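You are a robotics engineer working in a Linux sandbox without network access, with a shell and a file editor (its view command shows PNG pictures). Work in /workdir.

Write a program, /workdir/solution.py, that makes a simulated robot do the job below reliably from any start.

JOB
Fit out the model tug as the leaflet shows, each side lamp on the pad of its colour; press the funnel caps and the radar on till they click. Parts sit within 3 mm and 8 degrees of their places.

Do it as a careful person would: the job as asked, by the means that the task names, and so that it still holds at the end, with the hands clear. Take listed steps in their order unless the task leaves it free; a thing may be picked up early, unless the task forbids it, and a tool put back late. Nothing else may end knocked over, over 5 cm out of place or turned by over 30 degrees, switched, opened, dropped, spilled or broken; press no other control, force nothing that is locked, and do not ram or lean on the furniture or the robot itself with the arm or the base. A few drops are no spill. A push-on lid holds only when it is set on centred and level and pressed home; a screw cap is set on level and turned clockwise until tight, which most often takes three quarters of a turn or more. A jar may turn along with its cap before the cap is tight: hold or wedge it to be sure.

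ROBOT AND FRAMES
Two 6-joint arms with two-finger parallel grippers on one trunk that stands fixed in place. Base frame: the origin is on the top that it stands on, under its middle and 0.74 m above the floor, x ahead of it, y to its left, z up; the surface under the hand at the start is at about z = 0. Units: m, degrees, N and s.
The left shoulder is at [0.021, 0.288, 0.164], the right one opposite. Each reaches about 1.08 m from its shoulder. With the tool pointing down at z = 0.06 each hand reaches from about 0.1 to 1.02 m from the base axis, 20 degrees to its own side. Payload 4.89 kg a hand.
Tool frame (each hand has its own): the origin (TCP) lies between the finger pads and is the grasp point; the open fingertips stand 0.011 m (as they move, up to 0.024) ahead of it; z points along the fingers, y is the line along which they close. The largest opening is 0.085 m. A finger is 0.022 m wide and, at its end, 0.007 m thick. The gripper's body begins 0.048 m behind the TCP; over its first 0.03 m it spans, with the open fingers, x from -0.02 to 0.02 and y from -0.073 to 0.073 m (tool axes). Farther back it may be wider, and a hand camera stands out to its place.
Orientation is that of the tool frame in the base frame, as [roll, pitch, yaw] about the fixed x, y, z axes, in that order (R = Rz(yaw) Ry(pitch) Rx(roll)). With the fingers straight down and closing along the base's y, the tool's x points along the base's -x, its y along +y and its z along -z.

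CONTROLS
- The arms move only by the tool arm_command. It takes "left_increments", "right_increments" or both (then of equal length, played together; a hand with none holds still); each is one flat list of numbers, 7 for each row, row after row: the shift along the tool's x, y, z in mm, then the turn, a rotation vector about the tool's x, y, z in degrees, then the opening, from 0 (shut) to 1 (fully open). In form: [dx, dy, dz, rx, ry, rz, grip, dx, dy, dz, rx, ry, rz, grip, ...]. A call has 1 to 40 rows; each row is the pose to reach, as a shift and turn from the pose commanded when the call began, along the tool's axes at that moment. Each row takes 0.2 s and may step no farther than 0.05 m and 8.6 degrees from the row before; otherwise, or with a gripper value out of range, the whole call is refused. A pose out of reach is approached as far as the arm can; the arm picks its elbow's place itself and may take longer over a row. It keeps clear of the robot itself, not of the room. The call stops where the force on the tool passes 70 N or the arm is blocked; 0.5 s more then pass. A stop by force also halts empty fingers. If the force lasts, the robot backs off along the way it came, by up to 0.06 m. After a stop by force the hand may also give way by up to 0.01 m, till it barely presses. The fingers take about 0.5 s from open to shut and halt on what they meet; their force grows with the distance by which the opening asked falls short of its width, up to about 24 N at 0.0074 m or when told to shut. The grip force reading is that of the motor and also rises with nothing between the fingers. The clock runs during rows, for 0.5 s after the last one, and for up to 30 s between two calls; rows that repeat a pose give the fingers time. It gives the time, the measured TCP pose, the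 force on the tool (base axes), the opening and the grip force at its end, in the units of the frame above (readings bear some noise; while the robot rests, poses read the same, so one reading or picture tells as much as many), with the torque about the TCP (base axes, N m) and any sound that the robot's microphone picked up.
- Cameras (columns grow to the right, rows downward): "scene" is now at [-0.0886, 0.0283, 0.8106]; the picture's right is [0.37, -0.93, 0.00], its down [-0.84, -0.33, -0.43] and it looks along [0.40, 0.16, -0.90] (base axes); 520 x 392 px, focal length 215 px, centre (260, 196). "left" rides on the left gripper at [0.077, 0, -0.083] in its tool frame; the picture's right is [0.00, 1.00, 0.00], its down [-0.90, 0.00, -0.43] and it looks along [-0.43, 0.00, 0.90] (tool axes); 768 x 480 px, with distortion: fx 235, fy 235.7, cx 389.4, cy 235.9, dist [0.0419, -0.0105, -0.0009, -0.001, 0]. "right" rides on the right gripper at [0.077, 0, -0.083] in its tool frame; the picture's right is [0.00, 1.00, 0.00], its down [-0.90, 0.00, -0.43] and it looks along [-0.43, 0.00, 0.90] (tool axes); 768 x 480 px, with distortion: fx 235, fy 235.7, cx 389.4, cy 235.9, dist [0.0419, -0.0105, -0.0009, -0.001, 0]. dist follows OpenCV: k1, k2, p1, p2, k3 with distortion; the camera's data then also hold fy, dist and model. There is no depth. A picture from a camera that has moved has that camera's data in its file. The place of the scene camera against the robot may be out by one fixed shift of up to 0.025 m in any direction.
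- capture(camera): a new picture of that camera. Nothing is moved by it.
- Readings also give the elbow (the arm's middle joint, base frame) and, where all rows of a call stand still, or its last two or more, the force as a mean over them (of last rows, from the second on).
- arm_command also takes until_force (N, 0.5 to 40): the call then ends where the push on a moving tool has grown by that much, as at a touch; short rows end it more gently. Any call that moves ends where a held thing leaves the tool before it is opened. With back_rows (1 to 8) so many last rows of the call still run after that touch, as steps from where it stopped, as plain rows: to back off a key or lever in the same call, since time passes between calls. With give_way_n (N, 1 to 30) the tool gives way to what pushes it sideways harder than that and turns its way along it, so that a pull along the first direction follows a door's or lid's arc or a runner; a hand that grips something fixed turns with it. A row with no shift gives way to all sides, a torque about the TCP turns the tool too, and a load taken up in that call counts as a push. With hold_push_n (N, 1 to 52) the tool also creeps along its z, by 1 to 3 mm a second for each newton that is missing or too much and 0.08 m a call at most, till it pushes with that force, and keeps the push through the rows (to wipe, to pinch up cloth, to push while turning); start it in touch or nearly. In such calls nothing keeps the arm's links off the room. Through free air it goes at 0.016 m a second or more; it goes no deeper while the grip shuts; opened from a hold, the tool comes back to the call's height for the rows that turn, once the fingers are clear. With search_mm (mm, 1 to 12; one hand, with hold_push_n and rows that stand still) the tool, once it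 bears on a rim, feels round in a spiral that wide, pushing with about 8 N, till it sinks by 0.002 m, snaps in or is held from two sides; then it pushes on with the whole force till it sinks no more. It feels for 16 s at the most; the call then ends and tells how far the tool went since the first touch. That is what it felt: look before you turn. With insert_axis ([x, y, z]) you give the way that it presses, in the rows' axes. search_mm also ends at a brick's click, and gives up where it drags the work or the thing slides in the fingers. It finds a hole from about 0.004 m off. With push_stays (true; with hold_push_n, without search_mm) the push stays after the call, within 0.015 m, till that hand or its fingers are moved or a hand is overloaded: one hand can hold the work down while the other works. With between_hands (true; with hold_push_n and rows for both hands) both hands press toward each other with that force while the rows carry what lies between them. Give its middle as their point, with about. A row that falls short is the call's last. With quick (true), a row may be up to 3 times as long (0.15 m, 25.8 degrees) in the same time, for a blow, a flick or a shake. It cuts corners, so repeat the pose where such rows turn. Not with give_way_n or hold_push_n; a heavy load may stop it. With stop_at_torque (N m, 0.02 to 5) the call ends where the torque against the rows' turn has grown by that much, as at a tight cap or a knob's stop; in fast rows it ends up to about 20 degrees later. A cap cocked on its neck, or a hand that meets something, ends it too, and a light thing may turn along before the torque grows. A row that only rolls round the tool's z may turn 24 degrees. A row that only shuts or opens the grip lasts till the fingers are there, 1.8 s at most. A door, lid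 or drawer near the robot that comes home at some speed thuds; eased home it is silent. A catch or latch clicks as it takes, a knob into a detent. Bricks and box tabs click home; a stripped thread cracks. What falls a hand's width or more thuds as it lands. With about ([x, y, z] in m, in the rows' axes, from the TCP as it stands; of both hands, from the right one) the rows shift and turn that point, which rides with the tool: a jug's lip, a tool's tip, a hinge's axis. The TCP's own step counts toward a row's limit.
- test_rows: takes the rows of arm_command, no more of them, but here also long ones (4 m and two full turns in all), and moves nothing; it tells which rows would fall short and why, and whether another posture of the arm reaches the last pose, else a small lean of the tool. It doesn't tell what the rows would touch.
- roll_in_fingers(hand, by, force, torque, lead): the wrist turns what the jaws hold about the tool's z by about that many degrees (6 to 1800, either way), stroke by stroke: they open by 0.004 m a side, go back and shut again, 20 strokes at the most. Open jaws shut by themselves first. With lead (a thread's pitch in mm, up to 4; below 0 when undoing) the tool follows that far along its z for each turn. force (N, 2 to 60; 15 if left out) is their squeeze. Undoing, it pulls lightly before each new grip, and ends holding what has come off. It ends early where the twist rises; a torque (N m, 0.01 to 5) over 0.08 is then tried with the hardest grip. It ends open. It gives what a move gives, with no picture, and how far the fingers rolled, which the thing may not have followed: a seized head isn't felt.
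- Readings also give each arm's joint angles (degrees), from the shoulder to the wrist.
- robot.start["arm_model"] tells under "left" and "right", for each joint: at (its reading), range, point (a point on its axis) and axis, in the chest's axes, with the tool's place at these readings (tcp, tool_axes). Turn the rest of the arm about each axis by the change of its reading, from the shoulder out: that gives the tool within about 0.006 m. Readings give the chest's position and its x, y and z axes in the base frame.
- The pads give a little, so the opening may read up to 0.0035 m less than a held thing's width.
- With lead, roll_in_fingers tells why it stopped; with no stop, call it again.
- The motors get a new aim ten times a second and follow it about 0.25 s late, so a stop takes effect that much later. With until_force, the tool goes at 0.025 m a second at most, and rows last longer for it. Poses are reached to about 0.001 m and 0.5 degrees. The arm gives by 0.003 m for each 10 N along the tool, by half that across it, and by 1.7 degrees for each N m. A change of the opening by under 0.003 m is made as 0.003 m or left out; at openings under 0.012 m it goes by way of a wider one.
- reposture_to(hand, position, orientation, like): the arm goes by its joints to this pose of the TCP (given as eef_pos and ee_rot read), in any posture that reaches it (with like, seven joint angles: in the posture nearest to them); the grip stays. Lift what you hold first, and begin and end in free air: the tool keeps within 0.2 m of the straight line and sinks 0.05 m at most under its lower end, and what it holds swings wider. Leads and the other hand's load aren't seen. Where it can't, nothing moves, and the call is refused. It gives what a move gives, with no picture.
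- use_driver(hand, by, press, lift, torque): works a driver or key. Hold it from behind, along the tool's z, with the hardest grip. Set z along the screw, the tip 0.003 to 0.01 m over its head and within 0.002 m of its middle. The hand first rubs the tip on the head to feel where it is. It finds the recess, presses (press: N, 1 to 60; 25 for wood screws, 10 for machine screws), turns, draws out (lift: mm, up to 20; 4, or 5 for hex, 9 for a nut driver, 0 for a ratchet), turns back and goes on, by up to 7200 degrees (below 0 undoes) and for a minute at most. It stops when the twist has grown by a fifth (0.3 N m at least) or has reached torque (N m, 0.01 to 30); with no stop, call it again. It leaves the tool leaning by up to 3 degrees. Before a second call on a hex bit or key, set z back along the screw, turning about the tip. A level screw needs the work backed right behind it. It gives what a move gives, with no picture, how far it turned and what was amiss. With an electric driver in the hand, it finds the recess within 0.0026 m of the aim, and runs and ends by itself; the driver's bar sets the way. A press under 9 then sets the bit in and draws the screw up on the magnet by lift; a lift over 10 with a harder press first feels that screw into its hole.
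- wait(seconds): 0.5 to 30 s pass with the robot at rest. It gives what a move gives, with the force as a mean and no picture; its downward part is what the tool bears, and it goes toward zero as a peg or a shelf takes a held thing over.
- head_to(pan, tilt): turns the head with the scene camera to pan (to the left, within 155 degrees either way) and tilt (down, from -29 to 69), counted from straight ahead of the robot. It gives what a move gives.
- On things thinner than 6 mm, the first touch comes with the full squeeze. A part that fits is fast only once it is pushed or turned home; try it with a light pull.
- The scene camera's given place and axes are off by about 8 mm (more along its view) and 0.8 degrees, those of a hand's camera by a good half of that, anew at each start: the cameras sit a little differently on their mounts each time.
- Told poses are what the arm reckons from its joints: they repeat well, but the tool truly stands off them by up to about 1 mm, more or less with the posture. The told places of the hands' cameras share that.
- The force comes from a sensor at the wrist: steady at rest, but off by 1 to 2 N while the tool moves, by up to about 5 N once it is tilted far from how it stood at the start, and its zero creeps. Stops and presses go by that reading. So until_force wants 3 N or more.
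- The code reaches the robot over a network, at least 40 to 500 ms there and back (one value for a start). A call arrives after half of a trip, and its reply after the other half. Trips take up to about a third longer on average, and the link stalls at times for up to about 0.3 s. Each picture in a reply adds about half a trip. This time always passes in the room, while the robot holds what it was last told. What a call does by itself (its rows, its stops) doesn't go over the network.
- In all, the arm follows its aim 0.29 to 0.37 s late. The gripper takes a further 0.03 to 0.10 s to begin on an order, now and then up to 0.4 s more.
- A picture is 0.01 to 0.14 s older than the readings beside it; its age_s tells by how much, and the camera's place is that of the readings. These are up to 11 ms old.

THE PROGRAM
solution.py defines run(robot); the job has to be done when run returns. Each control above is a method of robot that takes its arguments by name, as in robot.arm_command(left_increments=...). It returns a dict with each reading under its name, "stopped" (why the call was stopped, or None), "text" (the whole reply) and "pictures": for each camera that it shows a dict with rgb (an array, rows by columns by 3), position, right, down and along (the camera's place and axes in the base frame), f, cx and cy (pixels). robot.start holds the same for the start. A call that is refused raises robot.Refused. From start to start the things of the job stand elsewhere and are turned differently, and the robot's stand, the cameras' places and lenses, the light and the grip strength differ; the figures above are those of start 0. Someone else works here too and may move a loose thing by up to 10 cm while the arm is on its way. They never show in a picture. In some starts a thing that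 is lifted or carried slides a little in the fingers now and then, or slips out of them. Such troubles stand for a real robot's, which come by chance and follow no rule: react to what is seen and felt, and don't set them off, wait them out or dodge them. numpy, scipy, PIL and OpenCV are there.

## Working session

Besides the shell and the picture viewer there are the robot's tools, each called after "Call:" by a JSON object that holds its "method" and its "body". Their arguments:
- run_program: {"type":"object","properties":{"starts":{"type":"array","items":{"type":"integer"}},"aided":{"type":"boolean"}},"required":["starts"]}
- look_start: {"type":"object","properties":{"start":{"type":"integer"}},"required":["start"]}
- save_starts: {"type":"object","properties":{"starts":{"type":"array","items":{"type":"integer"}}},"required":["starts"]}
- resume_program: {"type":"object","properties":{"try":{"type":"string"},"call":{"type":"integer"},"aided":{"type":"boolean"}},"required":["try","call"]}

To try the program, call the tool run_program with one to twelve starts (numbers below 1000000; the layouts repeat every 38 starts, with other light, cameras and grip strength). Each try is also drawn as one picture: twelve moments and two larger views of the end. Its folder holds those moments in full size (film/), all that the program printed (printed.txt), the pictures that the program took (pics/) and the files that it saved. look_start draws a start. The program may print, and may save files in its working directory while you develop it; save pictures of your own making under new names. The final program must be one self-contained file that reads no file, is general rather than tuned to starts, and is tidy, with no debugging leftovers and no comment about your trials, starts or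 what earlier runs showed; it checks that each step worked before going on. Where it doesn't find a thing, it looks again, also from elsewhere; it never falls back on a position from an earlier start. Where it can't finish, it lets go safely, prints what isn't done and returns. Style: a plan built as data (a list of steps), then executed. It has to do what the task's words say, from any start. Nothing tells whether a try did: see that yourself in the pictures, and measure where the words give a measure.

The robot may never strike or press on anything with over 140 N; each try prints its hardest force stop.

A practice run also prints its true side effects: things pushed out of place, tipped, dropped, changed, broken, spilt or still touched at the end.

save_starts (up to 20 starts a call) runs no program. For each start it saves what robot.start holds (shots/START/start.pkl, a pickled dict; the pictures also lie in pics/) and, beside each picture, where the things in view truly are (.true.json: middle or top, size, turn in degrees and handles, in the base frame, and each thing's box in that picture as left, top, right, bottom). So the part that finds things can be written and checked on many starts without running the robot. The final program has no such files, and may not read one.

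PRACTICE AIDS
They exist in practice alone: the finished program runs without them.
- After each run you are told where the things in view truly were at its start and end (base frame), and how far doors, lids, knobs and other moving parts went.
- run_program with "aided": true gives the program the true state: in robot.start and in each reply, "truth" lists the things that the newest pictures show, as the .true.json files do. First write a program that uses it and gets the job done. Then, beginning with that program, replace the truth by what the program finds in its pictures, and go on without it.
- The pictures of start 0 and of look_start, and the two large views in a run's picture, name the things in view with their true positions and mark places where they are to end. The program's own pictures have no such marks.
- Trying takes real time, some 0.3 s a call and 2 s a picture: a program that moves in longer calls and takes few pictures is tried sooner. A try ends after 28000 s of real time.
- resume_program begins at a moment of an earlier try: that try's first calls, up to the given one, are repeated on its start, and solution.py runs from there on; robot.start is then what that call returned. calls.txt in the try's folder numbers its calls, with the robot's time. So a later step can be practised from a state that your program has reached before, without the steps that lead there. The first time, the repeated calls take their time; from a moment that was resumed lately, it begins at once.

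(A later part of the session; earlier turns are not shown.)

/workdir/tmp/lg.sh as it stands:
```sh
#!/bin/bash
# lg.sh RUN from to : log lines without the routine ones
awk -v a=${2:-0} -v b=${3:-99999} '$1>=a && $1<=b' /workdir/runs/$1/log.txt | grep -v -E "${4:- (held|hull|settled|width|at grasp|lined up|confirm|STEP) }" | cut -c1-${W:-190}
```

Call:
{"method": "run_program", "body": {"starts": [125,128,130,132,133,135,138,141,143,148,149,150]}}

```text
start 125: the program ran to its end; ended at 1176 s after 580 calls; force stops 0; side effects: none; picture: runs/020_start125/film.png
truly, at the start (base frame, m): tug hull middle [0.215, 0.055, 0.046], turned -90.0 degrees; deckhouse middle [0.4, 0.437, 0.027], turned -88.0 degrees; wheelhouse middle [0.302, 0.407, 0.027], turned 89.0 degrees; funnel middle [0.072, -0.072, 0.024], turned 44.0 degrees; wheelhouse roof middle [0.229, 0.285, 0.019], turned -121.0 degrees; mast middle [0.301, -0.101, 0.039], turned -52.0 degrees; red side lamp middle [0.362, 0.055, 0.018], turned -112.0 degrees; green side lamp middle [0.437, -0.105, 0.01], turned 178.0 degrees; towing winch middle [0.409, 0.163, 0.024], turned 137.0 degrees; work boat middle [0.159, 0.358, 0.017], turned 2.0 degrees; capstan middle [0.36, -0.348, 0.01], turned 155.0 degrees; bollard middle [0.455, -0.204, 0.01], turned 176.0 degrees; bollard middle [0.327, -0.192, 0.018], turned 83.0 degrees; bollard middle [0.345, -0.117, 0.018], turned 138.0 degrees; bollard middle [0.346, 0.132, 0.018], turned -66.0 degrees; funnel cap middle [0.228, -0.247, 0.016], turned -74.0 degrees
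truly, at the end (base frame, m): tug hull middle [0.215, 0.055, 0.046], turned -90.0 degrees; deckhouse middle [0.215, 0.033, 0.093], turned -90.0 degrees; funnel middle [0.23, 0.071, 0.126], turned 104.0 degrees; funnel middle [0.2, 0.07, 0.126], turned -139.0 degrees; wheelhouse roof middle [0.216, 0.002, 0.143], turned -89.0 degrees; mast middle [0.216, 0.022, 0.175], turned 24.0 degrees; searchlight middle [0.216, -0.018, 0.157], turned -90.0 degrees; red side lamp middle [0.237, 0.003, 0.154], turned -141.0 degrees; green side lamp middle [0.195, 0.003, 0.154], turned 164.0 degrees; towing winch middle [0.215, 0.121, 0.09], turned 90.0 degrees; work boat middle [0.215, 0.167, 0.083], turned 90.0 degrees; capstan middle [0.215, -0.085, 0.087], turned 152.0 degrees; bollard middle [0.237, 0.203, 0.084], turned -138.0 degrees; bollard middle [0.193, 0.203, 0.084], turned 118.0 degrees; bollard middle [0.242, -0.053, 0.084], turned 173.0 degrees; bollard middle [0.188, -0.053, 0.084], turned -77.0 degrees
The tug is fitted out.

start 128: the program ran to its end; ended at 958 s after 553 calls; force stops 0; side effects: none; picture: runs/020_start128/film.png
truly, at the start (base frame, m): tug hull middle [0.265, -0.045, 0.046], turned -90.0 degrees; deckhouse middle [0.182, 0.31, 0.025], turned 13.0 degrees; wheelhouse middle [0.439, 0.224, 0.027], turned 55.0 degrees; funnel middle [0.149, -0.232, 0.024], turned 162.0 degrees; funnel middle [0.409, -0.422, 0.032], turned -167.0 degrees; wheelhouse roof middle [0.33, 0.233, 0.019], turned -44.0 degrees; mast middle [0.422, -0.36, 0.039], turned 7.0 degrees; searchlight middle [0.23, -0.434, 0.021], turned -131.0 degrees; red side lamp middle [0.402, -0.124, 0.018], turned -74.0 degrees; green side lamp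 middle [0.371, -0.223, 0.018], turned -54.0 degrees; towing winch middle [0.366, 0.316, 0.024], turned -122.0 degrees; work boat middle [0.404, 0.104, 0.017], turned -152.0 degrees; capstan middle [0.278, -0.392, 0.021], turned -176.0 degrees; bollard middle [0.425, -0.056, 0.018], turned 162.0 degrees; bollard middle [0.341, -0.386, 0.018], turned 144.0 degrees; bollard middle [0.437, -0.236, 0.018], turned -102.0 degrees
truly, at the end (base frame, m): tug hull middle [0.265, -0.045, 0.046], turned -90.0 degrees; deckhouse middle [0.265, -0.067, 0.093], turned -90.0 degrees; funnel middle [0.25, -0.029, 0.126], turned 104.0 degrees; funnel middle [0.28, -0.029, 0.126], turned -78.0 degrees; wheelhouse roof middle [0.265, -0.097, 0.143], turned -89.0 degrees; mast middle [0.264, -0.077, 0.175], turned -19.0 degrees; searchlight middle [0.266, -0.117, 0.157], turned -88.0 degrees; red side lamp middle [0.286, -0.096, 0.154], turned -11.0 degrees; green side lamp middle [0.244, -0.097, 0.154], turned -14.0 degrees; towing winch middle [0.265, 0.021, 0.09], turned -90.0 degrees; work boat middle [0.265, 0.067, 0.083], turned 90.0 degrees; capstan middle [0.265, -0.185, 0.087], turned -148.0 degrees; bollard middle [0.238, -0.153, 0.084], turned 167.0 degrees; bollard middle [0.287, 0.103, 0.084], turned -127.0 degrees; bollard middle [0.292, -0.153, 0.084], turned -82.0 degrees; bollard middle [0.243, 0.103, 0.084], turned 2.0 degrees
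radar: the part slipped out of the fingers
The tug is fitted out.

start 130: the program ran to its end; ended at 1316 s after 630 calls; force stops 0; side effects: none; picture: runs/020_start130/film.png
truly, at the start (base frame, m): tug hull middle [0.242, 0.074, 0.046], turned -70.0 degrees; deckhouse middle [0.24, 0.35, 0.027], turned -90.0 degrees; wheelhouse middle [0.241, 0.46, 0.024], turned 22.0 degrees; funnel middle [0.111, -0.148, 0.024], turned -64.0 degrees; funnel middle [0.262, -0.207, 0.032], turned 73.0 degrees; wheelhouse roof middle [0.433, 0.15, 0.019], turned 154.0 degrees; mast middle [0.442, -0.021, 0.039], turned 103.0 degrees; red side lamp middle [0.343, -0.15, 0.018], turned 8.0 degrees; green side lamp middle [0.473, -0.249, 0.018], turned -41.0 degrees; towing winch middle [0.442, 0.227, 0.024], turned -56.0 degrees; work boat middle [0.347, 0.397, 0.017], turned -22.0 degrees; bollard middle [0.402, 0.084, 0.018], turned 15.0 degrees; bollard middle [0.494, 0.052, 0.007], turned 75.0 degrees; bollard middle [0.438, -0.287, 0.018], turned -49.0 degrees; bollard middle [0.452, -0.161, 0.018], turned -15.0 degrees; funnel cap middle [0.352, -0.325, 0.016], turned -25.0 degrees
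truly, at the end (base frame, m): tug hull middle [0.242, 0.074, 0.046], turned -70.0 degrees; deckhouse middle [0.25, 0.053, 0.093], turned -70.0 degrees; wheelhouse middle [0.26, 0.026, 0.121], turned -70.0 degrees; funnel middle [0.223, 0.084, 0.126], turned -85.0 degrees; funnel middle [0.251, 0.094, 0.126], turned 105.0 degrees; wheelhouse roof middle [0.261, 0.026, 0.143], turned -70.0 degrees; mast middle [0.254, 0.045, 0.175], turned -148.0 degrees; searchlight middle [0.268, 0.007, 0.157], turned -71.0 degrees; red side lamp middle [0.28, 0.034, 0.154], turned 19.0 degrees; green side lamp middle [0.241, 0.019, 0.154], turned -42.0 degrees; towing winch middle [0.22, 0.136, 0.09], turned -70.0 degrees; work boat middle [0.204, 0.179, 0.083], turned -69.0 degrees; capstan middle [0.291, -0.057, 0.087], turned 179.0 degrees; bollard middle [0.305, -0.018, 0.084], turned 4.0 degrees; bollard middle [0.254, -0.037, 0.084], turned -56.0 degrees; bollard middle [0.212, 0.22, 0.084], turned 18.0 degrees
bollard: the bollard does not show where it was
The tug is fitted out.

start 132: the program ran to its end; ended at 1169 s after 548 calls; force stops 0; side effects: none; picture: runs/020_start132/film.png
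truly, at the start (base frame, m): tug hull middle [0.265, 0.055, 0.046], turned -90.0 degrees; deckhouse middle [0.213, 0.304, 0.027], turned -87.0 degrees; wheelhouse middle [0.325, 0.369, 0.027], turned -70.0 degrees; funnel middle [0.109, -0.11, 0.024], turned 179.0 degrees; wheelhouse roof middle [0.421, 0.158, 0.019], turned 130.0 degrees; mast middle [0.506, -0.262, 0.031], turned 62.0 degrees; searchlight middle [0.283, -0.14, 0.021], turned -167.0 degrees; red side lamp middle [0.328, -0.216, 0.018], turned -2.0 degrees; green side lamp middle [0.467, -0.276, 0.018], turned -108.0 degrees; towing winch middle [0.449, 0.232, 0.024], turned 85.0 degrees; work boat middle [0.387, 0.455, 0.015], turned 129.0 degrees; capstan middle [0.24, -0.327, 0.021], turned -57.0 degrees; bollard middle [0.428, -0.292, 0.018], turned 23.0 degrees; bollard middle [0.395, -0.029, 0.018], turned -20.0 degrees; bollard middle [0.354, 0.016, 0.018], turned -166.0 degrees; bollard middle [0.343, -0.274, 0.018], turned 33.0 degrees
truly, at the end (base frame, m): tug hull middle [0.265, 0.055, 0.046], turned -90.0 degrees; deckhouse middle [0.265, 0.033, 0.093], turned -90.0 degrees; funnel middle [0.28, 0.071, 0.126], turned -135.0 degrees; funnel middle [0.25, 0.071, 0.126], turned -83.0 degrees; wheelhouse roof middle [0.266, 0.003, 0.143], turned -90.0 degrees; mast middle [0.266, 0.023, 0.175], turned 145.0 degrees; searchlight middle [0.266, -0.017, 0.157], turned -91.0 degrees; red side lamp middle [0.287, 0.004, 0.154], turned 3.0 degrees; green side lamp middle [0.244, 0.004, 0.154], turned -130.0 degrees; towing winch middle [0.265, 0.121, 0.09], turned 90.0 degrees; work boat middle [0.265, 0.167, 0.083], turned 90.0 degrees; capstan middle [0.265, -0.085, 0.087], turned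 -2.0 degrees; bollard middle [0.287, 0.203, 0.084], turned 80.0 degrees; bollard middle [0.292, -0.053, 0.084], turned -15.0 degrees; bollard middle [0.238, -0.053, 0.084], turned -131.0 degrees; bollard middle [0.243, 0.203, 0.084], turned 88.0 degrees
The tug is fitted out.

start 133: the program ran to its end; ended at 2283 s after 1074 calls; force stops 0; side effects: none; picture: runs/020_start133/film.png
truly, at the start (base frame, m): tug hull middle [0.215, 0.02, 0.044], turned 89.0 degrees; deckhouse middle [0.309, 0.34, 0.027], turned -174.0 degrees; wheelhouse middle [0.447, 0.212, 0.027], turned -47.0 degrees; funnel middle [0.1, -0.203, 0.024], turned -57.0 degrees; funnel middle [0.293, -0.279, 0.032], turned 173.0 degrees; wheelhouse roof middle [0.187, 0.347, 0.017], turned -163.0 degrees; mast middle [0.452, -0.009, 0.039], turned 80.0 degrees; red side lamp middle [0.363, -0.143, 0.018], turned 95.0 degrees; green side lamp middle [0.431, -0.26, 0.018], turned -58.0 degrees; towing winch middle [0.486, 0.34, 0.022], turned 72.0 degrees; work boat middle [0.358, 0.252, 0.017], turned 17.0 degrees; capstan middle [0.232, -0.29, 0.021], turned 32.0 degrees; bollard middle [0.376, 0.05, 0.018], turned -117.0 degrees; bollard middle [0.372, -0.186, 0.018], turned -169.0 degrees; bollard middle [0.384, -0.237, 0.018], turned 61.0 degrees; bollard middle [0.351, -0.079, 0.018], turned -27.0 degrees
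truly, at the end (base frame, m): tug hull middle [0.216, 0.02, 0.044], turned 89.0 degrees; deckhouse middle [0.214, 0.041, 0.091], turned 89.0 degrees; funnel middle [0.197, 0.004, 0.124], turned -30.0 degrees; funnel middle [0.227, 0.003, 0.125], turned -148.0 degrees; wheelhouse roof middle [0.212, 0.071, 0.141], turned 88.0 degrees; mast middle [0.21, 0.051, 0.174], turned 141.0 degrees; searchlight middle [0.212, 0.091, 0.156], turned 87.0 degrees; red side lamp middle [0.19, 0.071, 0.152], turned 90.0 degrees; towing winch middle [0.212, -0.046, 0.089], turned -91.0 degrees; work boat middle [0.212, -0.092, 0.082], turned -91.0 degrees; capstan middle [0.217, 0.16, 0.086], turned 32.0 degrees; bollard middle [0.243, 0.127, 0.084], turned -98.0 degrees; bollard middle [0.232, -0.129, 0.084], turned -148.0 degrees; bollard middle [0.188, -0.128, 0.082], turned 92.0 degrees; bollard middle [0.189, 0.128, 0.082], turned -4.0 degrees; funnel cap middle [0.226, 0.003, 0.15], turned -115.0 degrees
radar: the fingers met something on the way to the radar
radar: the fingers met something on the way to the radar
The red lamp does not sit as it should.
red lamp: there is no way to take the red lamp
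red lamp: the red lamp does not show where it was
red lamp: the fingers did not close on the red lamp as they should
red lamp: the fingers did not close on the red lamp as they should
red lamp: the fingers did not close on the red lamp as they should
red lamp: the fingers did not close on the red lamp as they should
Not done: red lamp

start 135: the program ran to its end; ended at 1984 s after 914 calls; force stops 0; side effects: none; picture: runs/020_start135/film.png
truly, at the start (base frame, m): tug hull middle [0.258, 0.044, 0.046], turned -64.0 degrees; deckhouse middle [0.241, 0.405, 0.025], turned 102.0 degrees; wheelhouse middle [0.273, 0.292, 0.027], turned 93.0 degrees; funnel middle [0.205, -0.219, 0.032], turned -116.0 degrees; funnel middle [0.454, -0.36, 0.032], turned -87.0 degrees; wheelhouse roof middle [0.461, 0.365, 0.019], turned -53.0 degrees; mast middle [0.42, 0.015, 0.039], turned 73.0 degrees; red side lamp middle [0.457, -0.08, 0.018], turned -143.0 degrees; green side lamp middle [0.485, -0.257, 0.01], turned -159.0 degrees; towing winch middle [0.377, 0.41, 0.02], turned -97.0 degrees; work boat middle [0.459, 0.206, 0.017], turned 61.0 degrees; bollard middle [0.458, 0.047, 0.018], turned -123.0 degrees; bollard middle [0.451, -0.293, 0.018], turned 143.0 degrees; bollard middle [0.374, -0.184, 0.018], turned 36.0 degrees; bollard middle [0.444, -0.252, 0.018], turned 44.0 degrees; funnel cap middle [0.315, -0.4, 0.011], turned -175.0 degrees
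truly, at the end (base frame, m): tug hull middle [0.258, 0.044, 0.046], turned -64.0 degrees; deckhouse middle [0.268, 0.025, 0.093], turned -64.0 degrees; wheelhouse middle [0.28, -0.002, 0.121], turned -64.0 degrees; funnel middle [0.237, 0.053, 0.126], turned -114.0 degrees; funnel middle [0.264, 0.066, 0.126], turned -27.0 degrees; wheelhouse roof middle [0.461, 0.365, 0.019], turned -53.0 degrees; mast middle [0.42, 0.015, 0.039], turned 73.0 degrees; searchlight middle [0.242, -0.355, 0.021], turned 169.0 degrees; towing winch middle [0.229, 0.104, 0.09], turned -64.0 degrees; work boat middle [0.209, 0.145, 0.083], turned 116.0 degrees; capstan middle [0.319, -0.082, 0.087], turned -45.0 degrees; bollard middle [0.281, -0.065, 0.084], turned -127.0 degrees; bollard middle [0.213, 0.187, 0.084], turned -146.0 degrees; bollard middle [0.33, -0.041, 0.084], turned 52.0 degrees; bollard middle [0.174, 0.168, 0.084], turned 109.0 degrees; funnel cap middle [0.314, -0.235, 0.02], turned -29.0 degrees
bollard: the fingers did not close on the bollard as they should
The deckhouse does not sit as it should.
Not done: funnel cap, roof, searchlight, green lamp, red lamp, mast, radar

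start 138: the program ran to its end; ended at 1025 s after 524 calls; force stops 0; side effects: none; picture: runs/020_start138/film.png
truly, at the start (base frame, m): tug hull middle [0.265, -0.045, 0.046], turned -90.0 degrees; deckhouse middle [0.192, 0.337, 0.026], turned -64.0 degrees; wheelhouse middle [0.413, 0.225, 0.027], turned 74.0 degrees; funnel middle [0.05, -0.103, 0.024], turned 31.0 degrees; funnel middle [0.238, -0.359, 0.032], turned 104.0 degrees; wheelhouse roof middle [0.413, 0.094, 0.019], turned 114.0 degrees; mast middle [0.447, -0.007, 0.039], turned -48.0 degrees; searchlight middle [0.408, -0.447, 0.013], turned 55.0 degrees; red side lamp middle [0.495, -0.303, 0.01], turned -4.0 degrees; green side lamp middle [0.434, -0.128, 0.018], turned -157.0 degrees; towing winch middle [0.455, 0.353, 0.022], turned 176.0 degrees; work boat middle [0.295, 0.174, 0.017], turned -137.0 degrees; capstan middle [0.281, -0.279, 0.021], turned 140.0 degrees; bollard middle [0.506, -0.406, 0.01], turned 58.0 degrees; bollard middle [0.505, -0.355, 0.01], turned -90.0 degrees; bollard middle [0.395, -0.186, 0.018], turned 6.0 degrees
truly, at the end (base frame, m): tug hull middle [0.265, -0.045, 0.046], turned -90.0 degrees; deckhouse middle [0.265, -0.067, 0.093], turned -90.0 degrees; wheelhouse middle [0.266, -0.097, 0.121], turned -90.0 degrees; funnel middle [0.251, -0.029, 0.126], turned -22.0 degrees; funnel middle [0.281, -0.029, 0.126], turned 146.0 degrees; wheelhouse roof middle [0.266, -0.097, 0.143], turned -89.0 degrees; mast middle [0.266, -0.077, 0.175], turned 6.0 degrees; searchlight middle [0.266, -0.117, 0.157], turned -90.0 degrees; red side lamp middle [0.287, -0.096, 0.154], turned 2.0 degrees; green side lamp middle [0.245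, -0.097, 0.154], turned 169.0 degrees; towing winch middle [0.265, 0.021, 0.09], turned 91.0 degrees; work boat middle [0.265, 0.067, 0.083], turned 90.0 degrees; capstan middle [0.265, -0.185, 0.087], turned 160.0 degrees; bollard middle [0.287, 0.103, 0.084], turned 132.0 degrees; bollard middle [0.243, 0.103, 0.084], turned -117.0 degrees; bollard middle [0.292, -0.153, 0.084], turned 24.0 degrees
bollard: the bollard does not show where it was
The tug is fitted out.

start 141: the program ran to its end; ended at 1332 s after 688 calls; force stops 0; side effects: none; picture: runs/020_start141/film.png
truly, at the start (base frame, m): tug hull middle [0.265, 0.005, 0.046], turned -90.0 degrees; deckhouse middle [0.228, 0.359, 0.027], turned -124.0 degrees; wheelhouse middle [0.341, 0.393, 0.027], turned 51.0 degrees; funnel middle [0.113, -0.078, 0.024], turned -71.0 degrees; funnel middle [0.422, -0.381, 0.032], turned -73.0 degrees; wheelhouse roof middle [0.381, 0.19, 0.019], turned 123.0 degrees; mast middle [0.359, 0.072, 0.039], turned 93.0 degrees; red side lamp middle [0.436, -0.105, 0.018], turned -46.0 degrees; green side lamp middle [0.449, -0.14, 0.018], turned 153.0 degrees; towing winch middle [0.211, 0.203, 0.024], turned 91.0 degrees; work boat middle [0.472, 0.272, 0.017], turned 103.0 degrees; bollard middle [0.423, 0.017, 0.018], turned 161.0 degrees; bollard middle [0.345, -0.037, 0.018], turned -59.0 degrees; bollard middle [0.486, -0.246, 0.01], turned -87.0 degrees; bollard middle [0.404, 0.085, 0.018], turned 170.0 degrees; funnel cap middle [0.271, -0.201, 0.016], turned -49.0 degrees
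truly, at the end (base frame, m): tug hull middle [0.265, 0.005, 0.046], turned -90.0 degrees; deckhouse middle [0.265, -0.017, 0.093], turned -90.0 degrees; wheelhouse middle [0.266, -0.047, 0.121], turned -90.0 degrees; funnel middle [0.25, 0.021, 0.126], turned -127.0 degrees; funnel middle [0.28, 0.021, 0.126], turned -12.0 degrees; wheelhouse roof middle [0.266, -0.047, 0.143], turned -90.0 degrees; mast middle [0.266, -0.027, 0.175], turned 158.0 degrees; searchlight middle [0.266, -0.067, 0.157], turned -90.0 degrees; red side lamp middle [0.287, -0.046, 0.154], turned 20.0 degrees; green side lamp middle [0.245, -0.046, 0.154], turned 179.0 degrees; towing winch middle [0.265, 0.071, 0.09], turned 91.0 degrees; work boat middle [0.265, 0.117, 0.083], turned 90.0 degrees; capstan middle [0.265, -0.135, 0.087], turned 117.0 degrees; bollard middle [0.292, -0.103, 0.084], turned 158.0 degrees; bollard middle [0.243, 0.153, 0.084], turned 34.0 degrees; bollard middle [0.287, 0.153, 0.084], turned -27.0 degrees
bollard: the part slipped out of the fingers
funnel: the part slipped out of the fingers
The tug is fitted out.

start 143: the program ran to its end; ended at 1202 s after 584 calls; force stops 0; side effects: none; picture: runs/020_start143/film.png
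truly, at the start (base frame, m): tug hull middle [0.265, 0.055, 0.046], turned -90.0 degrees; deckhouse middle [0.191, 0.321, 0.026], turned 59.0 degrees; wheelhouse middle [0.342, 0.346, 0.027], turned -115.0 degrees; funnel middle [0.409, -0.318, 0.032], turned -101.0 degrees; wheelhouse roof middle [0.441, 0.215, 0.019], turned 163.0 degrees; mast middle [0.404, 0.081, 0.039], turned -43.0 degrees; red side lamp middle [0.395, -0.035, 0.018], turned -8.0 degrees; green side lamp middle [0.389, 0.036, 0.018], turned 151.0 degrees; towing winch middle [0.34, 0.431, 0.024], turned -16.0 degrees; work boat middle [0.451, 0.308, 0.017], turned 132.0 degrees; capstan middle [0.183, -0.188, 0.013], turned -146.0 degrees; bollard middle [0.445, -0.296, 0.018], turned 105.0 degrees; bollard middle [0.45, -0.103, 0.018], turned -1.0 degrees; bollard middle [0.469, -0.224, 0.018], turned 71.0 degrees; bollard middle [0.472, -0.152, 0.018], turned 49.0 degrees; funnel cap middle [0.263, -0.193, 0.016], turned -61.0 degrees
truly, at the end (base frame, m): tug hull middle [0.265, 0.055, 0.046], turned -90.0 degrees; deckhouse middle [0.265, 0.033, 0.093], turned -90.0 degrees; wheelhouse middle [0.265, 0.004, 0.121], turned -90.0 degrees; funnel middle [0.251, 0.071, 0.126], turned -24.0 degrees; funnel middle [0.28, 0.071, 0.126], turned -51.0 degrees; wheelhouse roof middle [0.265, 0.003, 0.143], turned -90.0 degrees; mast middle [0.266, 0.023, 0.175], turned -82.0 degrees; searchlight middle [0.266, -0.017, 0.157], turned -89.0 degrees; red side lamp middle [0.286, 0.004, 0.154], turned 52.0 degrees; green side lamp middle [0.244, 0.004, 0.154], turned -139.0 degrees; towing winch middle [0.265, 0.121, 0.09], turned -90.0 degrees; work boat middle [0.265, 0.167, 0.083], turned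 90.0 degrees; capstan middle [0.265, -0.085, 0.087], turned -167.0 degrees; bollard middle [0.287, 0.203, 0.084], turned 155.0 degrees; bollard middle [0.238, -0.053, 0.084], turned 18.0 degrees; bollard middle [0.243, 0.203, 0.084], turned 123.0 degrees
bollard: the bollard does not show where it was
The tug is fitted out.

start 148: the program ran to its end; ended at 1130 s after 612 calls; force stops 0; side effects: none; picture: runs/020_start148/film.png
truly, at the start (base frame, m): tug hull middle [0.249, 0.064, 0.046], turned -89.0 degrees; deckhouse middle [0.405, 0.151, 0.027], turned 40.0 degrees; wheelhouse middle [0.391, 0.268, 0.027], turned 121.0 degrees; funnel middle [0.213, -0.145, 0.032], turned 115.0 degrees; funnel middle [0.261, -0.287, 0.032], turned 124.0 degrees; wheelhouse roof middle [0.276, 0.398, 0.019], turned 64.0 degrees; mast middle [0.314, -0.131, 0.039], turned -63.0 degrees; searchlight middle [0.364, -0.344, 0.013], turned -147.0 degrees; red side lamp middle [0.362, 0.056, 0.018], turned -79.0 degrees; green side lamp middle [0.499, -0.272, 0.01], turned -117.0 degrees; towing winch middle [0.415, 0.353, 0.024], turned -88.0 degrees; bollard middle [0.445, 0.041, 0.018], turned 24.0 degrees; bollard middle [0.478, -0.101, 0.007], turned 74.0 degrees; funnel cap middle [0.187, -0.197, 0.016], turned 146.0 degrees; funnel cap middle [0.403, -0.331, 0.013], turned -74.0 degrees; radar middle [0.44, -0.136, 0.016], turned -117.0 degrees
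truly, at the end (base frame, m): tug hull middle [0.249, 0.064, 0.046], turned -89.0 degrees; deckhouse middle [0.249, 0.042, 0.093], turned -90.0 degrees; wheelhouse middle [0.25, 0.012, 0.121], turned -90.0 degrees; funnel middle [0.264, 0.08, 0.126], turned 145.0 degrees; funnel middle [0.234, 0.08, 0.126], turned 176.0 degrees; wheelhouse roof middle [0.25, 0.012, 0.143], turned -90.0 degrees; mast middle [0.25, 0.032, 0.175], turned -21.0 degrees; searchlight middle [0.25, -0.008, 0.157], turned -90.0 degrees; red side lamp middle [0.271, 0.013, 0.154], turned -23.0 degrees; green side lamp middle [0.229, 0.013, 0.154], turned -88.0 degrees; towing winch middle [0.248, 0.13, 0.09], turned 91.0 degrees; work boat middle [0.248, 0.176, 0.083], turned -90.0 degrees; capstan middle [0.25, -0.076, 0.087], turned -87.0 degrees; bollard middle [0.277, -0.044, 0.084], turned 36.0 degrees; bollard middle [0.223, -0.044, 0.084], turned -85.0 degrees; bollard middle [0.269, 0.212, 0.084], turned -103.0 degrees
winch: the part slipped out of the fingers
roof: the part slipped out of the fingers
The tug is fitted out.

start 149: the program ran to its end; ended at 1131 s after 535 calls; force stops 0; side effects: none; picture: runs/020_start149/film.png
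truly, at the start (base frame, m): tug hull middle [0.265, 0.055, 0.046], turned -90.0 degrees; deckhouse middle [0.223, 0.349, 0.027], turned -74.0 degrees; wheelhouse middle [0.325, 0.439, 0.027], turned 166.0 degrees; funnel middle [0.096, -0.048, 0.024], turned 8.0 degrees; funnel middle [0.236, -0.295, 0.032], turned 126.0 degrees; wheelhouse roof middle [0.407, 0.206, 0.019], turned -179.0 degrees; mast middle [0.472, 0.036, 0.039], turned 121.0 degrees; red side lamp middle [0.43, -0.17, 0.018], turned -16.0 degrees; green side lamp middle [0.352, -0.291, 0.018], turned -86.0 degrees; towing winch middle [0.474, 0.432, 0.024], turned 140.0 degrees; work boat middle [0.368, 0.316, 0.017], turned 105.0 degrees; bollard middle [0.425, 0.044, 0.018], turned -89.0 degrees; bollard middle [0.438, -0.226, 0.018], turned -47.0 degrees; bollard middle [0.419, -0.138, 0.018], turned -116.0 degrees; funnel cap middle [0.4, -0.323, 0.016], turned -22.0 degrees; funnel cap middle [0.476, -0.345, 0.012], turned 68.0 degrees
truly, at the end (base frame, m): tug hull middle [0.265, 0.055, 0.046], turned -90.0 degrees; deckhouse middle [0.265, 0.033, 0.093], turned -90.0 degrees; wheelhouse middle [0.265, 0.004, 0.121], turned -90.0 degrees; funnel middle [0.25, 0.072, 0.126], turned -86.0 degrees; funnel middle [0.28, 0.071, 0.126], turned -162.0 degrees; wheelhouse roof middle [0.265, 0.003, 0.143], turned -90.0 degrees; mast middle [0.265, 0.023, 0.175], turned 47.0 degrees; searchlight middle [0.264, -0.017, 0.157], turned -91.0 degrees; red side lamp middle [0.286, 0.004, 0.154], turned 47.0 degrees; green side lamp middle [0.244, 0.004, 0.154], turned -47.0 degrees; towing winch middle [0.265, 0.121, 0.09], turned 90.0 degrees; work boat middle [0.265, 0.167, 0.083], turned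 90.0 degrees; capstan middle [0.265, -0.085, 0.087], turned 74.0 degrees; bollard middle [0.238, -0.053, 0.084], turned -67.0 degrees; bollard middle [0.243, 0.203, 0.084], turned -143.0 degrees; bollard middle [0.287, 0.203, 0.084], turned 6.0 degrees
bollard: the fingers did not close on the bollard as they should
The tug is fitted out.

start 150: the program ran to its end; ended at 1230 s after 616 calls; force stops 0; side effects: none; picture: runs/020_start150/film.png
truly, at the start (base frame, m): tug hull middle [0.265, 0.105, 0.046], turned -90.0 degrees; deckhouse middle [0.22, 0.421, 0.027], turned -104.0 degrees; wheelhouse middle [0.352, 0.508, 0.024], turned -14.0 degrees; funnel middle [0.105, -0.024, 0.024], turned 6.0 degrees; funnel middle [0.252, -0.279, 0.032], turned -176.0 degrees; wheelhouse roof middle [0.446, 0.211, 0.019], turned 127.0 degrees; mast middle [0.468, -0.127, 0.039], turned 160.0 degrees; searchlight middle [0.376, -0.257, 0.021], turned -138.0 degrees; red side lamp middle [0.357, -0.028, 0.018], turned 21.0 degrees; green side lamp middle [0.429, -0.196, 0.018], turned 39.0 degrees; towing winch middle [0.442, 0.35, 0.024], turned -94.0 degrees; work boat middle [0.356, 0.382, 0.017], turned 132.0 degrees; capstan middle [0.254, -0.223, 0.021], turned 178.0 degrees; bollard middle [0.459, 0.107, 0.018], turned -169.0 degrees; bollard middle [0.49, -0.027, 0.007], turned 113.0 degrees; bollard middle [0.376, -0.061, 0.018], turned -156.0 degrees
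truly, at the end (base frame, m): tug hull middle [0.265, 0.105, 0.046], turned -90.0 degrees; deckhouse middle [0.265, 0.083, 0.093], turned -90.0 degrees; wheelhouse middle [0.265, 0.054, 0.121], turned -89.0 degrees; funnel middle [0.25, 0.121, 0.126], turned -2.0 degrees; funnel middle [0.28, 0.121, 0.126], turned -175.0 degrees; wheelhouse roof middle [0.265, 0.053, 0.143], turned -89.0 degrees; mast middle [0.265, 0.074, 0.175], turned 94.0 degrees; searchlight middle [0.265, 0.034, 0.157], turned -89.0 degrees; red side lamp middle [0.286, 0.055, 0.154], turned 35.0 degrees; green side lamp middle [0.244, 0.054, 0.154], turned 69.0 degrees; towing winch middle [0.265, 0.171, 0.09], turned 90.0 degrees; work boat middle [0.265, 0.217, 0.083], turned 90.0 degrees; capstan middle [0.265, -0.035, 0.087], turned 168.0 degrees; bollard middle [0.243, 0.253, 0.084], turned -151.0 degrees; bollard middle [0.238, -0.003, 0.084], turned 59.0 degrees; bollard middle [0.287, 0.253, 0.084], turned -169.0 degrees
deckhouse: the arm fell short
deckhouse: the arm fell short
The tug is fitted out.
```

```bash
cd /workdir && export OMP_NUM_THREADS=1 && grep -E "move funnel cap|move radar" runs/020_start133/log.txt | head -12 | cut -c1-150; n=$(grep "move radar" runs/020_start133/log.txt | head -1 | cut -d' ' -f1); bash tmp/lg.sh 020_start133 $n 760 " (held|settled|width|at grasp|lined up|STEP) " | cut -c1-160 | head -90
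```

```text
277 498s move funnel cap final right at [ 333. -380.   15.] w23 tilt1 lean1>3 sure=False cost0.4
285 515s move funnel cap final left at [ 333. -380.   16.] w23 tilt1 lean1>3 sure=True cost0.3
309 558s move funnel cap final left at [ 226. -393.   12.] w23 tilt30 lean9>27 sure=False cost1.4
316 572s move funnel cap final left at [ 226. -393.   12.] w23 tilt31 lean9>27 sure=True cost1.4
444 800s move radar aside right at [ 486. -268.    7.] w38 tilt90 lean35>55 sure=False cost2.5
450 813s move radar aside right at [ 486. -268.    8.] w38 tilt90 lean35>55 sure=True cost2.3
456 826s move radar aside left at [ 486. -268.    8.] w38 tilt89 lean34>55 sure=False cost2.6
462 836s move radar aside left at [ 487. -268.    8.] w38 tilt90 lean35>55 sure=True cost2.7
473 862s move radar aside left at [ 487. -268.    8.] w39 tilt90 lean0>0 sure=False cost-0.1
480 876s move radar aside left at [ 486. -268.    8.] w39 tilt90 lean0>0 sure=True cost-0.1
495 909s move radar aside left at [ 346. -194.   16.] w38 tilt90 lean35>55 sure=False cost2.8
501 919s move radar aside left at [ 346. -194.   16.] w38 tilt90 lean35>55 sure=True cost2.5
444 800s hull 0.22 [-0.4 -0.1 0.4 -0.1 0.0 0.0]
444 800s sits mast 0.86 1.08 [-0.0 -0.1 -0.0 -0.1 -0.0 -1.2] []
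444 800s move radar aside right at [ 486. -268.    7.] w38 tilt90 lean35>55 sure=False cost2.5
450 813s inspect radar 1.12 [0.6 0.1 0.0 -0.1 -0.1 179.8] 89.86
450 813s move radar aside right at [ 486. -268.    8.] w38 tilt90 lean35>55 sure=True cost2.3
453 820s confirm 0.85 1.12 [0.0 0.2 0.1 0.3 -0.6 0.4]
455 824s TROUBLE the fingers met something on the way to the radar
456 826s move radar aside left at [ 486. -268.    8.] w38 tilt89 lean34>55 sure=False cost2.6
462 836s inspect radar 1.12 [0.1 -0.2 -0.5 0.9 0.7 179.5] 89.84
462 836s move radar aside left at [ 487. -268.    8.] w38 tilt90 lean35>55 sure=True cost2.7
470 855s confirm 0.90 1.12 [-0.1 -0.1 0.0 -0.1 0.1 0.3]
472 860s TROUBLE the fingers met something on the way to the radar
473 862s move radar aside left at [ 487. -268.    8.] w39 tilt90 lean0>0 sure=False cost-0.1
480 876s inspect radar 1.13 [0.1 0.4 0.4 0.3 0.2 -0.3] 89.63
480 876s move radar aside left at [ 486. -268.    8.] w39 tilt90 lean0>0 sure=True cost-0.1
484 888s confirm 1.07 1.13 [-0.1 -0.1 0.0 -0.0 0.0 0.0]
495 909s move radar aside left at [ 346. -194.   16.] w38 tilt90 lean35>55 sure=False cost2.8
501 919s inspect radar 1.18 [0.1 0.4 0.4 1.1 0.4 1.0] 89.78
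501 919s move radar aside left at [ 346. -194.   16.] w38 tilt90 lean35>55 sure=True cost2.5
505 929s confirm 1.01 1.18 [0.0 -0.0 -0.0 -0.1 0.0 -0.3]
517 952s move radar final left at [ 346. -195.   18.] w38 tilt0 lean0>3 sure=True cost0.2
520 960s confirm 1.24 1.18 [0.2 0.5 -0.3 -0.2 -0.3 -0.1]
527 972s hull 0.23 [0.0 0.4 0.0 0.0 -0.2 0.1]
529 974s hull 0.22 [-0.2 0.3 0.1 0.1 -0.0 -0.0]
532 980s lowered [-0.7 -0.1 1.5]
533 983s pushed [-1.1 -0.6 0.9]
536 986s hull 0.22 [0.5 -0.3 0.3 -0.0 -0.2 0.0]
536 986s sits radar 0.89 1.18 [-0.2 -0.1 -0.2 -0.1 0.1 0.2] []
540 997s REPLY stopped in row 21 (left hand): the force on the tool changed by as much as was asked; the commanded pose now lies on the row's line, as far along
540 997s pressed 32 [-0.2 0.1 0.4 0.1 -0.5 0.2] True
543 1000s hull 0.24 [-0.2 0.5 0.0 0.3 0.2 -0.0]
543 1000s sits radar 1.11 1.18 [-0.1 -0.1 0.0 0.0 0.5 0.3] []
545 1003s hull 0.22 [-0.2 0.0 -0.3 -0.0 0.0 0.1]
545 1003s sits red lamp 0.15 1.01 [-0.4 -0.1 -0.1 0.1 -0.3 -0.1] []
551 1011s hull 0.20 [0.3 -0.3 0.1 -0.1 -0.0 0.0]
551 1011s sits red lamp 0.21 1.01 [-0.5 -0.2 0.3 -0.4 0.2 0.3] []
557 1019s inspect red lamp 0.47 [-3.0 -5.3 0.9 -15.1 -24.5 -165.6] 17.09
559 1025s hull 0.21 [-0.1 -0.0 -0.3 -0.1 0.0 -0.1]
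559 1025s sits green lamp 0.73 1.17 [-0.2 0.2 0.2 -0.0 -0.1 -0.0] []
561 1027s hull 0.22 [-0.2 0.2 -0.1 0.1 0.0 0.0]
561 1027s sits searchlight 1.06 1.18 [-0.1 -0.1 -0.1 0.0 -0.1 -2.0] [183.8 123.4 119.5 119.7]
564 1030s hull 0.24 [0.4 -0.1 0.1 -0.0 0.0 0.1]
564 1030s sits funnel cap 0.82 1.14 [-0.1 -0.1 0.5 0.1 -0.1 -0.1] []
566 1034s hull 0.23 [-0.0 0.3 0.2 0.1 -0.0 0.1]
566 1034s sits funnel cap 0.90 1.21 [0.1 0.0 0.6 0.2 0.1 -0.1] []
568 1036s hull 0.21 [-0.0 -0.2 -0.1 -0.1 0.1 -0.0]
568 1036s sits winch 0.74 0.74 [-0.1 -0.6 -1.6 -2.0 1.0 0.5] [138.1 68.1 95.9 60.3]
570 1039s hull 0.23 [0.1 0.0 -0.0 -0.1 0.0 0.1]
570 1039s sits work boat 1.01 0.96 [0.1 0.1 -0.1 0.3 -0.1 0.4] [158.3 51.5 65.5 31.8]
573 1046s hull 0.23 [-0.1 -0.1 0.9 0.1 0.0 -0.0]
573 1046s sits capstan 1.22 1.29 [0.0 0.3 -0.2 0.0 0.2 -0.2] []
575 1049s hull 0.20 [-0.2 0.1 -0.5 0.0 -0.0 -0.1]
575 1049s sits bollard 0.80 1.17 [0.0 0.1 0.0 0.6 0.3 -0.2] []
578 1057s hull 0.22 [-0.1 -0.4 -0.4 -0.1 -0.2 0.0]
578 1057s sits bollard 1.26 1.15 [0.1 -0.1 0.2 0.1 0.0 0.0] []
580 1062s hull 0.23 [0.1 -0.0 -0.0 -0.1 0.2 0.1]
580 1062s sits bollard 1.30 1.15 [-0.0 -0.2 0.1 0.1 0.0 -0.3] []
582 1064s hull 0.22 [-0.5 0.3 -0.4 0.0 0.4 0.0]
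582 1064s sits bollard 1.32 1.28 [-0.0 0.0 0.0 -0.0 0.0 0.1] []
582 1064s pads red 0.70 -0.38
622 1130s hull 0.20 [0.6 -0.4 0.6 -0.1 -0.4 -0.1]
622 1130s survey 84.75 missing [] hull [215.3 20.0 44.5] 88.99 2.76 red lamp:0.46
622 1130s pads red 0.71 -0.71
622 1130s move red lamp aside right at [217. 158. 105.] w13 tilt95 lean0>5 sure=False cost0.6
630 1176s inspect red lamp 0.44 [-4.2 -6.8 16.3 -56.2 104.6 45.3] 100.60
630 1176s pads red 0.71 -0.71
670 1244s hull 0.19 [-0.1 -0.0 0.0 -0.0 -0.1 -0.0]
670 1244s survey 119.37 missing [] hull [215.3 19.9 44.5] 88.98 2.77 red lamp:0.49
670 1244s pads red 0.71 -0.68
670 1244s move red lamp aside right at [208.  93. 180.] w13 tilt19 lean13>12 sure=False cost0.4
677 1266s inspect red lamp 0.30 [-5.6 7.6 -0.3 58.6 30.1 44.6] 70.70
677 1266s pads red 0.71 -0.68
677 1266s move red lamp aside left at [213. 156. 105.] w22 tilt109 lean14>10 sure=False cost0.2
685 1292s inspect red lamp 0.43 [2.2 -1.3 2.7 29.0 -13.6 -109.3] 92.67
685 1292s pads red 0.71 -0.68
685 1292s move None None
692 1311s inspect red lamp
692 1311s TROUBLE there is no way to take the red lamp
692 1311s pads red 0.71 -0.68
692 1311s move red lamp aside right at [215. 153. 106.] w14 tilt122 lean20>12 sure=False cost1.0
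700 1359s inspect red lamp 0.43 [4.2 4.3 4.8 13.1 -30.4 145.2] 97.35
700 1359s pads red 0.71 -0.68
700 1359s move red lamp aside right at [236. -65.  91.] w21 tilt105 lean0>15 sure=False cost2.1
706 1389s inspect red lamp
706 1389s pads red 0.71 -0.68
706 1389s move red lamp aside right at [205. 147. 104.] w21 tilt123 lean24>12 sure=False cost1.1
713 1424s inspect red lamp 0.47 [3.1 -2.8 14.2 33.4 52.7 106.1] 95.67
713 1424s pads red 0.71 -0.68
753 1490s hull 0.17 [0.2 0.2 0.1 0.1 -0.0 -0.0]
753 1490s survey 213.48 missing [] hull [215.2 20.1 44.6] 88.94 2.70 red lamp:0.46
```

View /workdir/runs/020_start133/film.png

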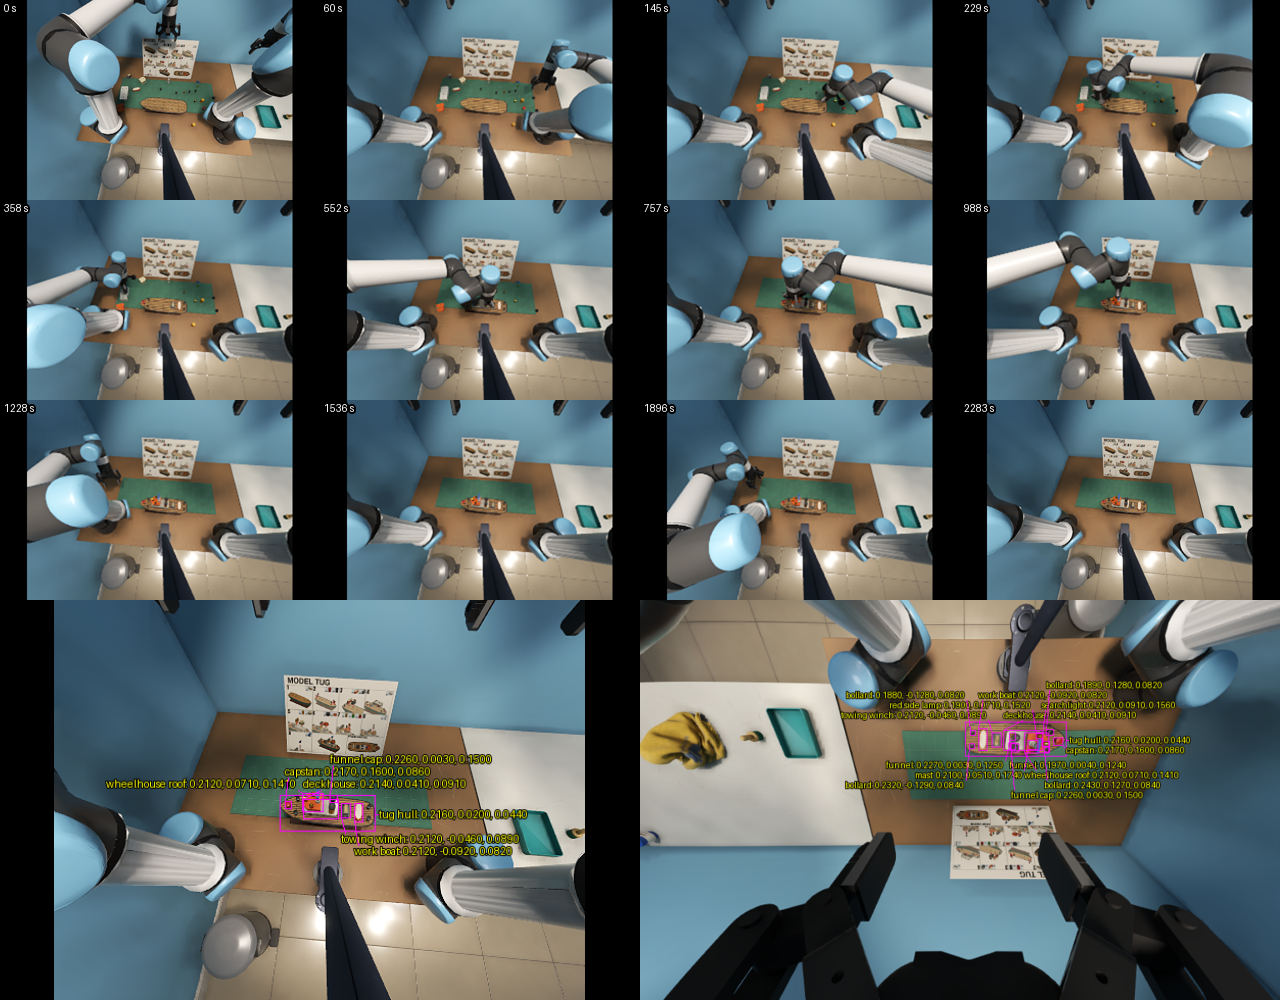

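```bash
cd /workdir && export OMP_NUM_THREADS=1 && grep -E "survey" runs/020_start135/log.txt | head -3 | cut -c1-200; n=$(grep "move deckhouse" runs/020_start135/log.txt | head -1 | cut -d' ' -f1); bash tmp/lg.sh 020_start135 $n 520 " (held|hull|settled|width|at grasp|lined up|STEP|lowered|pushed) " | cut -c1-150 | head -70
```

```text
45 86s survey 24.77 missing [] hull [257.9 44.1 45.1] -64.09 0.40 
199 426s sits winch 0.80 0.81 [0.0 0.1 0.0 0.0 -0.3 0.2] [149.3 69.5 94.6 78.7]
199 426s move deckhouse final right at [241. 405.  25.] w58 tilt6 lean6>12 sure=False cost0.8
209 458s inspect deckhouse 1.14 [0.5 0.0 -0.6 -0.3 -0.5 179.8] 6.32
209 458s move deckhouse final right at [241. 405.  25.] w58 tilt6 lean19>25 sure=True cost0.4
212 462s confirm 0.92 1.14 [0.1 -0.1 -0.1 -0.0 0.1 -0.1]
227 491s sits deckhouse 1.23 1.14 [-0.2 0.1 -0.1 -0.1 0.5 -179.8] [196.0 225.0]
233 501s sits deckhouse 1.22 1.14 [-0.1 -0.0 0.1 -0.1 0.2 -179.8] [185.2 216.1]
239 511s inspect deckhouse 1.23 [-0.0 0.1 -0.1 -0.0 0.1 -179.9] 0.14
239 511s move deckhouse final right at [267.  24.  92.] w58 tilt0 lean0>0 sure=True cost0.1
242 516s confirm 1.29 1.23 [-0.1 -0.0 -0.1 -0.0 -0.0 0.1]
263 555s sits deckhouse 1.44 1.23 [0.1 0.2 -0.1 0.6 0.0 0.0] [296.6 212.7]
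263 555s move funnel final right at [ 453. -360.   32.] w22 tilt0 lean0>1 sure=True cost0.0
266 562s confirm 1.14 1.06 [0.1 0.3 -0.0 0.0 0.0 -0.7]
281 591s sits funnel 0.93 1.06 [-0.1 0.3 -0.1 0.5 0.0 -0.8] []
281 591s move funnel final right at [ 204. -219.   32.] w22 tilt0 lean12>12 sure=True cost0.2
283 596s confirm 1.10 1.08 [-0.0 0.5 0.0 -0.0 0.0 -0.0]
298 623s sits funnel 0.92 1.08 [0.1 -0.2 -0.0 -0.2 -0.1 0.9] []
298 623s move wheelhouse final right at [273. 292.  27.] w46 tilt0 lean0>0 sure=False cost0.1
304 636s inspect wheelhouse 1.17 [-0.3 0.5 -0.0 0.2 -0.1 -0.1] 0.18
304 636s move wheelhouse final right at [272. 291.  27.] w46 tilt0 lean0>0 sure=True cost0.1
307 643s confirm 1.17 1.17 [0.1 0.0 0.0 -0.2 0.1 -0.2]
323 675s sits wheelhouse 0.77 1.17 [0.0 -0.1 -0.1 -0.0 0.1 -0.3] [193.1 84.4 80.4 65.9]
323 675s move funnel cap final right at [ 284. -250.   16.] w23 tilt0 lean0>0 sure=True cost0.0
326 681s confirm 1.30 1.11 [0.3 -0.0 -0.0 -0.0 0.0 -0.1]
341 710s sits funnel cap 1.11 1.11 [-0.4 0.2 0.3 -0.2 -0.0 -0.1] []
345 721s REPLY stopped in row 20 (right hand): the force on the tool changed by as much as was asked; the commanded pose now lies on the row's line, a
345 721s pressed 32 [0.0 -0.1 0.2 -0.1 -0.3 0.0] True
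346 723s move funnel cap aside right at [ 314. -400.   11.] w24 tilt90 lean20>20 sure=False cost0.0
354 744s inspect funnel cap 0.90 [-0.7 -1.6 -2.1 -1.2 5.6 95.2] 95.14
354 744s move funnel cap aside right at [ 314. -398.   12.] w23 tilt95 lean20>15 sure=True cost-0.1
357 753s confirm 0.83 0.90 [1.1 -0.6 1.7 -1.4 -3.3 -0.0]
359 755s confirm 0.86 0.90 [0.1 -0.1 0.1 -0.8 -0.4 0.1]
371 783s move funnel cap aside right at [ 313. -235.   18.] w23 tilt90 lean0>0 sure=False cost-0.5
377 795s inspect funnel cap 1.20 [0.4 1.6 0.3 1.4 -3.1 26.2] 88.56
377 795s move funnel cap aside right at [ 312. -234.   19.] w23 tilt89 lean0>1 sure=True cost-0.4
380 804s confirm 1.33 1.20 [0.0 0.0 0.0 0.1 -0.3 -1.4]
391 826s move funnel cap aside right at [ 315. -235.   18.] w16 tilt90 lean0>0 sure=False cost-0.4
397 839s inspect funnel cap 1.11 [-0.1 2.2 -0.7 -5.0 -0.8 -135.4] 90.24
397 839s move funnel cap aside right at [ 313. -234.   19.] w23 tilt90 lean0>0 sure=True cost-0.4
401 851s confirm 1.25 1.11 [-0.1 0.1 0.0 0.3 0.1 -1.2]
412 872s move funnel cap aside right at [ 314. -234.   19.] w16 tilt90 lean0>0 sure=False cost-0.4
418 885s inspect funnel cap 1.16 [-0.5 0.1 -0.5 1.1 5.4 0.9] 89.50
418 885s move funnel cap aside right at [ 314. -234.   19.] w24 tilt89 lean0>1 sure=True cost-0.3
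422 897s confirm 1.26 1.16 [-0.1 -0.1 0.0 -0.1 0.0 -1.2]
433 918s move funnel cap aside right at [ 314. -234.   19.] w16 tilt90 lean0>0 sure=False cost-0.4
439 930s inspect funnel cap 1.11 [-0.4 -0.3 -0.2 -1.9 -4.7 29.8] 89.76
439 930s move funnel cap aside right at [ 313. -234.   19.] w24 tilt90 lean0>0 sure=True cost-0.4
443 942s confirm 1.20 1.11 [-0.1 -0.0 0.1 0.0 -0.0 1.5]
454 964s move funnel cap aside right at [ 313. -235.   19.] w23 tilt90 lean0>0 sure=False cost-0.4
460 976s inspect funnel cap 1.13 [-0.4 0.5 -0.2 -2.8 3.6 -165.2] 89.67
460 976s move funnel cap aside right at [ 313. -235.   19.] w17 tilt90 lean0>0 sure=True cost-0.4
463 985s confirm 1.12 1.13 [-0.0 -0.0 0.0 -0.3 -0.0 1.6]
474 1009s move funnel cap aside right at [ 314. -235.   20.] w16 tilt90 lean0>0 sure=False cost-0.4
480 1022s inspect funnel cap 1.19 [-0.8 0.3 0.2 3.0 -1.3 134.6] 89.86
480 1022s move funnel cap aside right at [ 314. -235.   19.] w17 tilt90 lean0>0 sure=True cost-0.4
484 1034s confirm 1.18 1.19 [-0.1 0.0 0.0 0.1 0.2 -1.6]
495 1055s move funnel cap aside right at [ 314. -234.   18.] w23 tilt90 lean0>0 sure=False cost-0.5
501 1068s inspect funnel cap 1.20 [-1.8 -0.7 -0.0 0.2 3.1 -15.1] 89.80
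501 1068s move funnel cap aside right at [ 313. -234.   19.] w23 tilt90 lean0>0 sure=True cost-0.4
504 1077s confirm 1.13 1.20 [0.1 -0.0 0.0 -0.3 -0.2 -0.3]
517 1105s sits funnel cap 1.07 1.11 [0.0 -0.0 0.4 -0.1 -0.2 0.4] []
519 1108s sits wheelhouse 0.79 1.17 [0.5 -0.0 -0.2 -0.1 -0.6 -0.4] [175.4 90.9 143.7 83.5]
```

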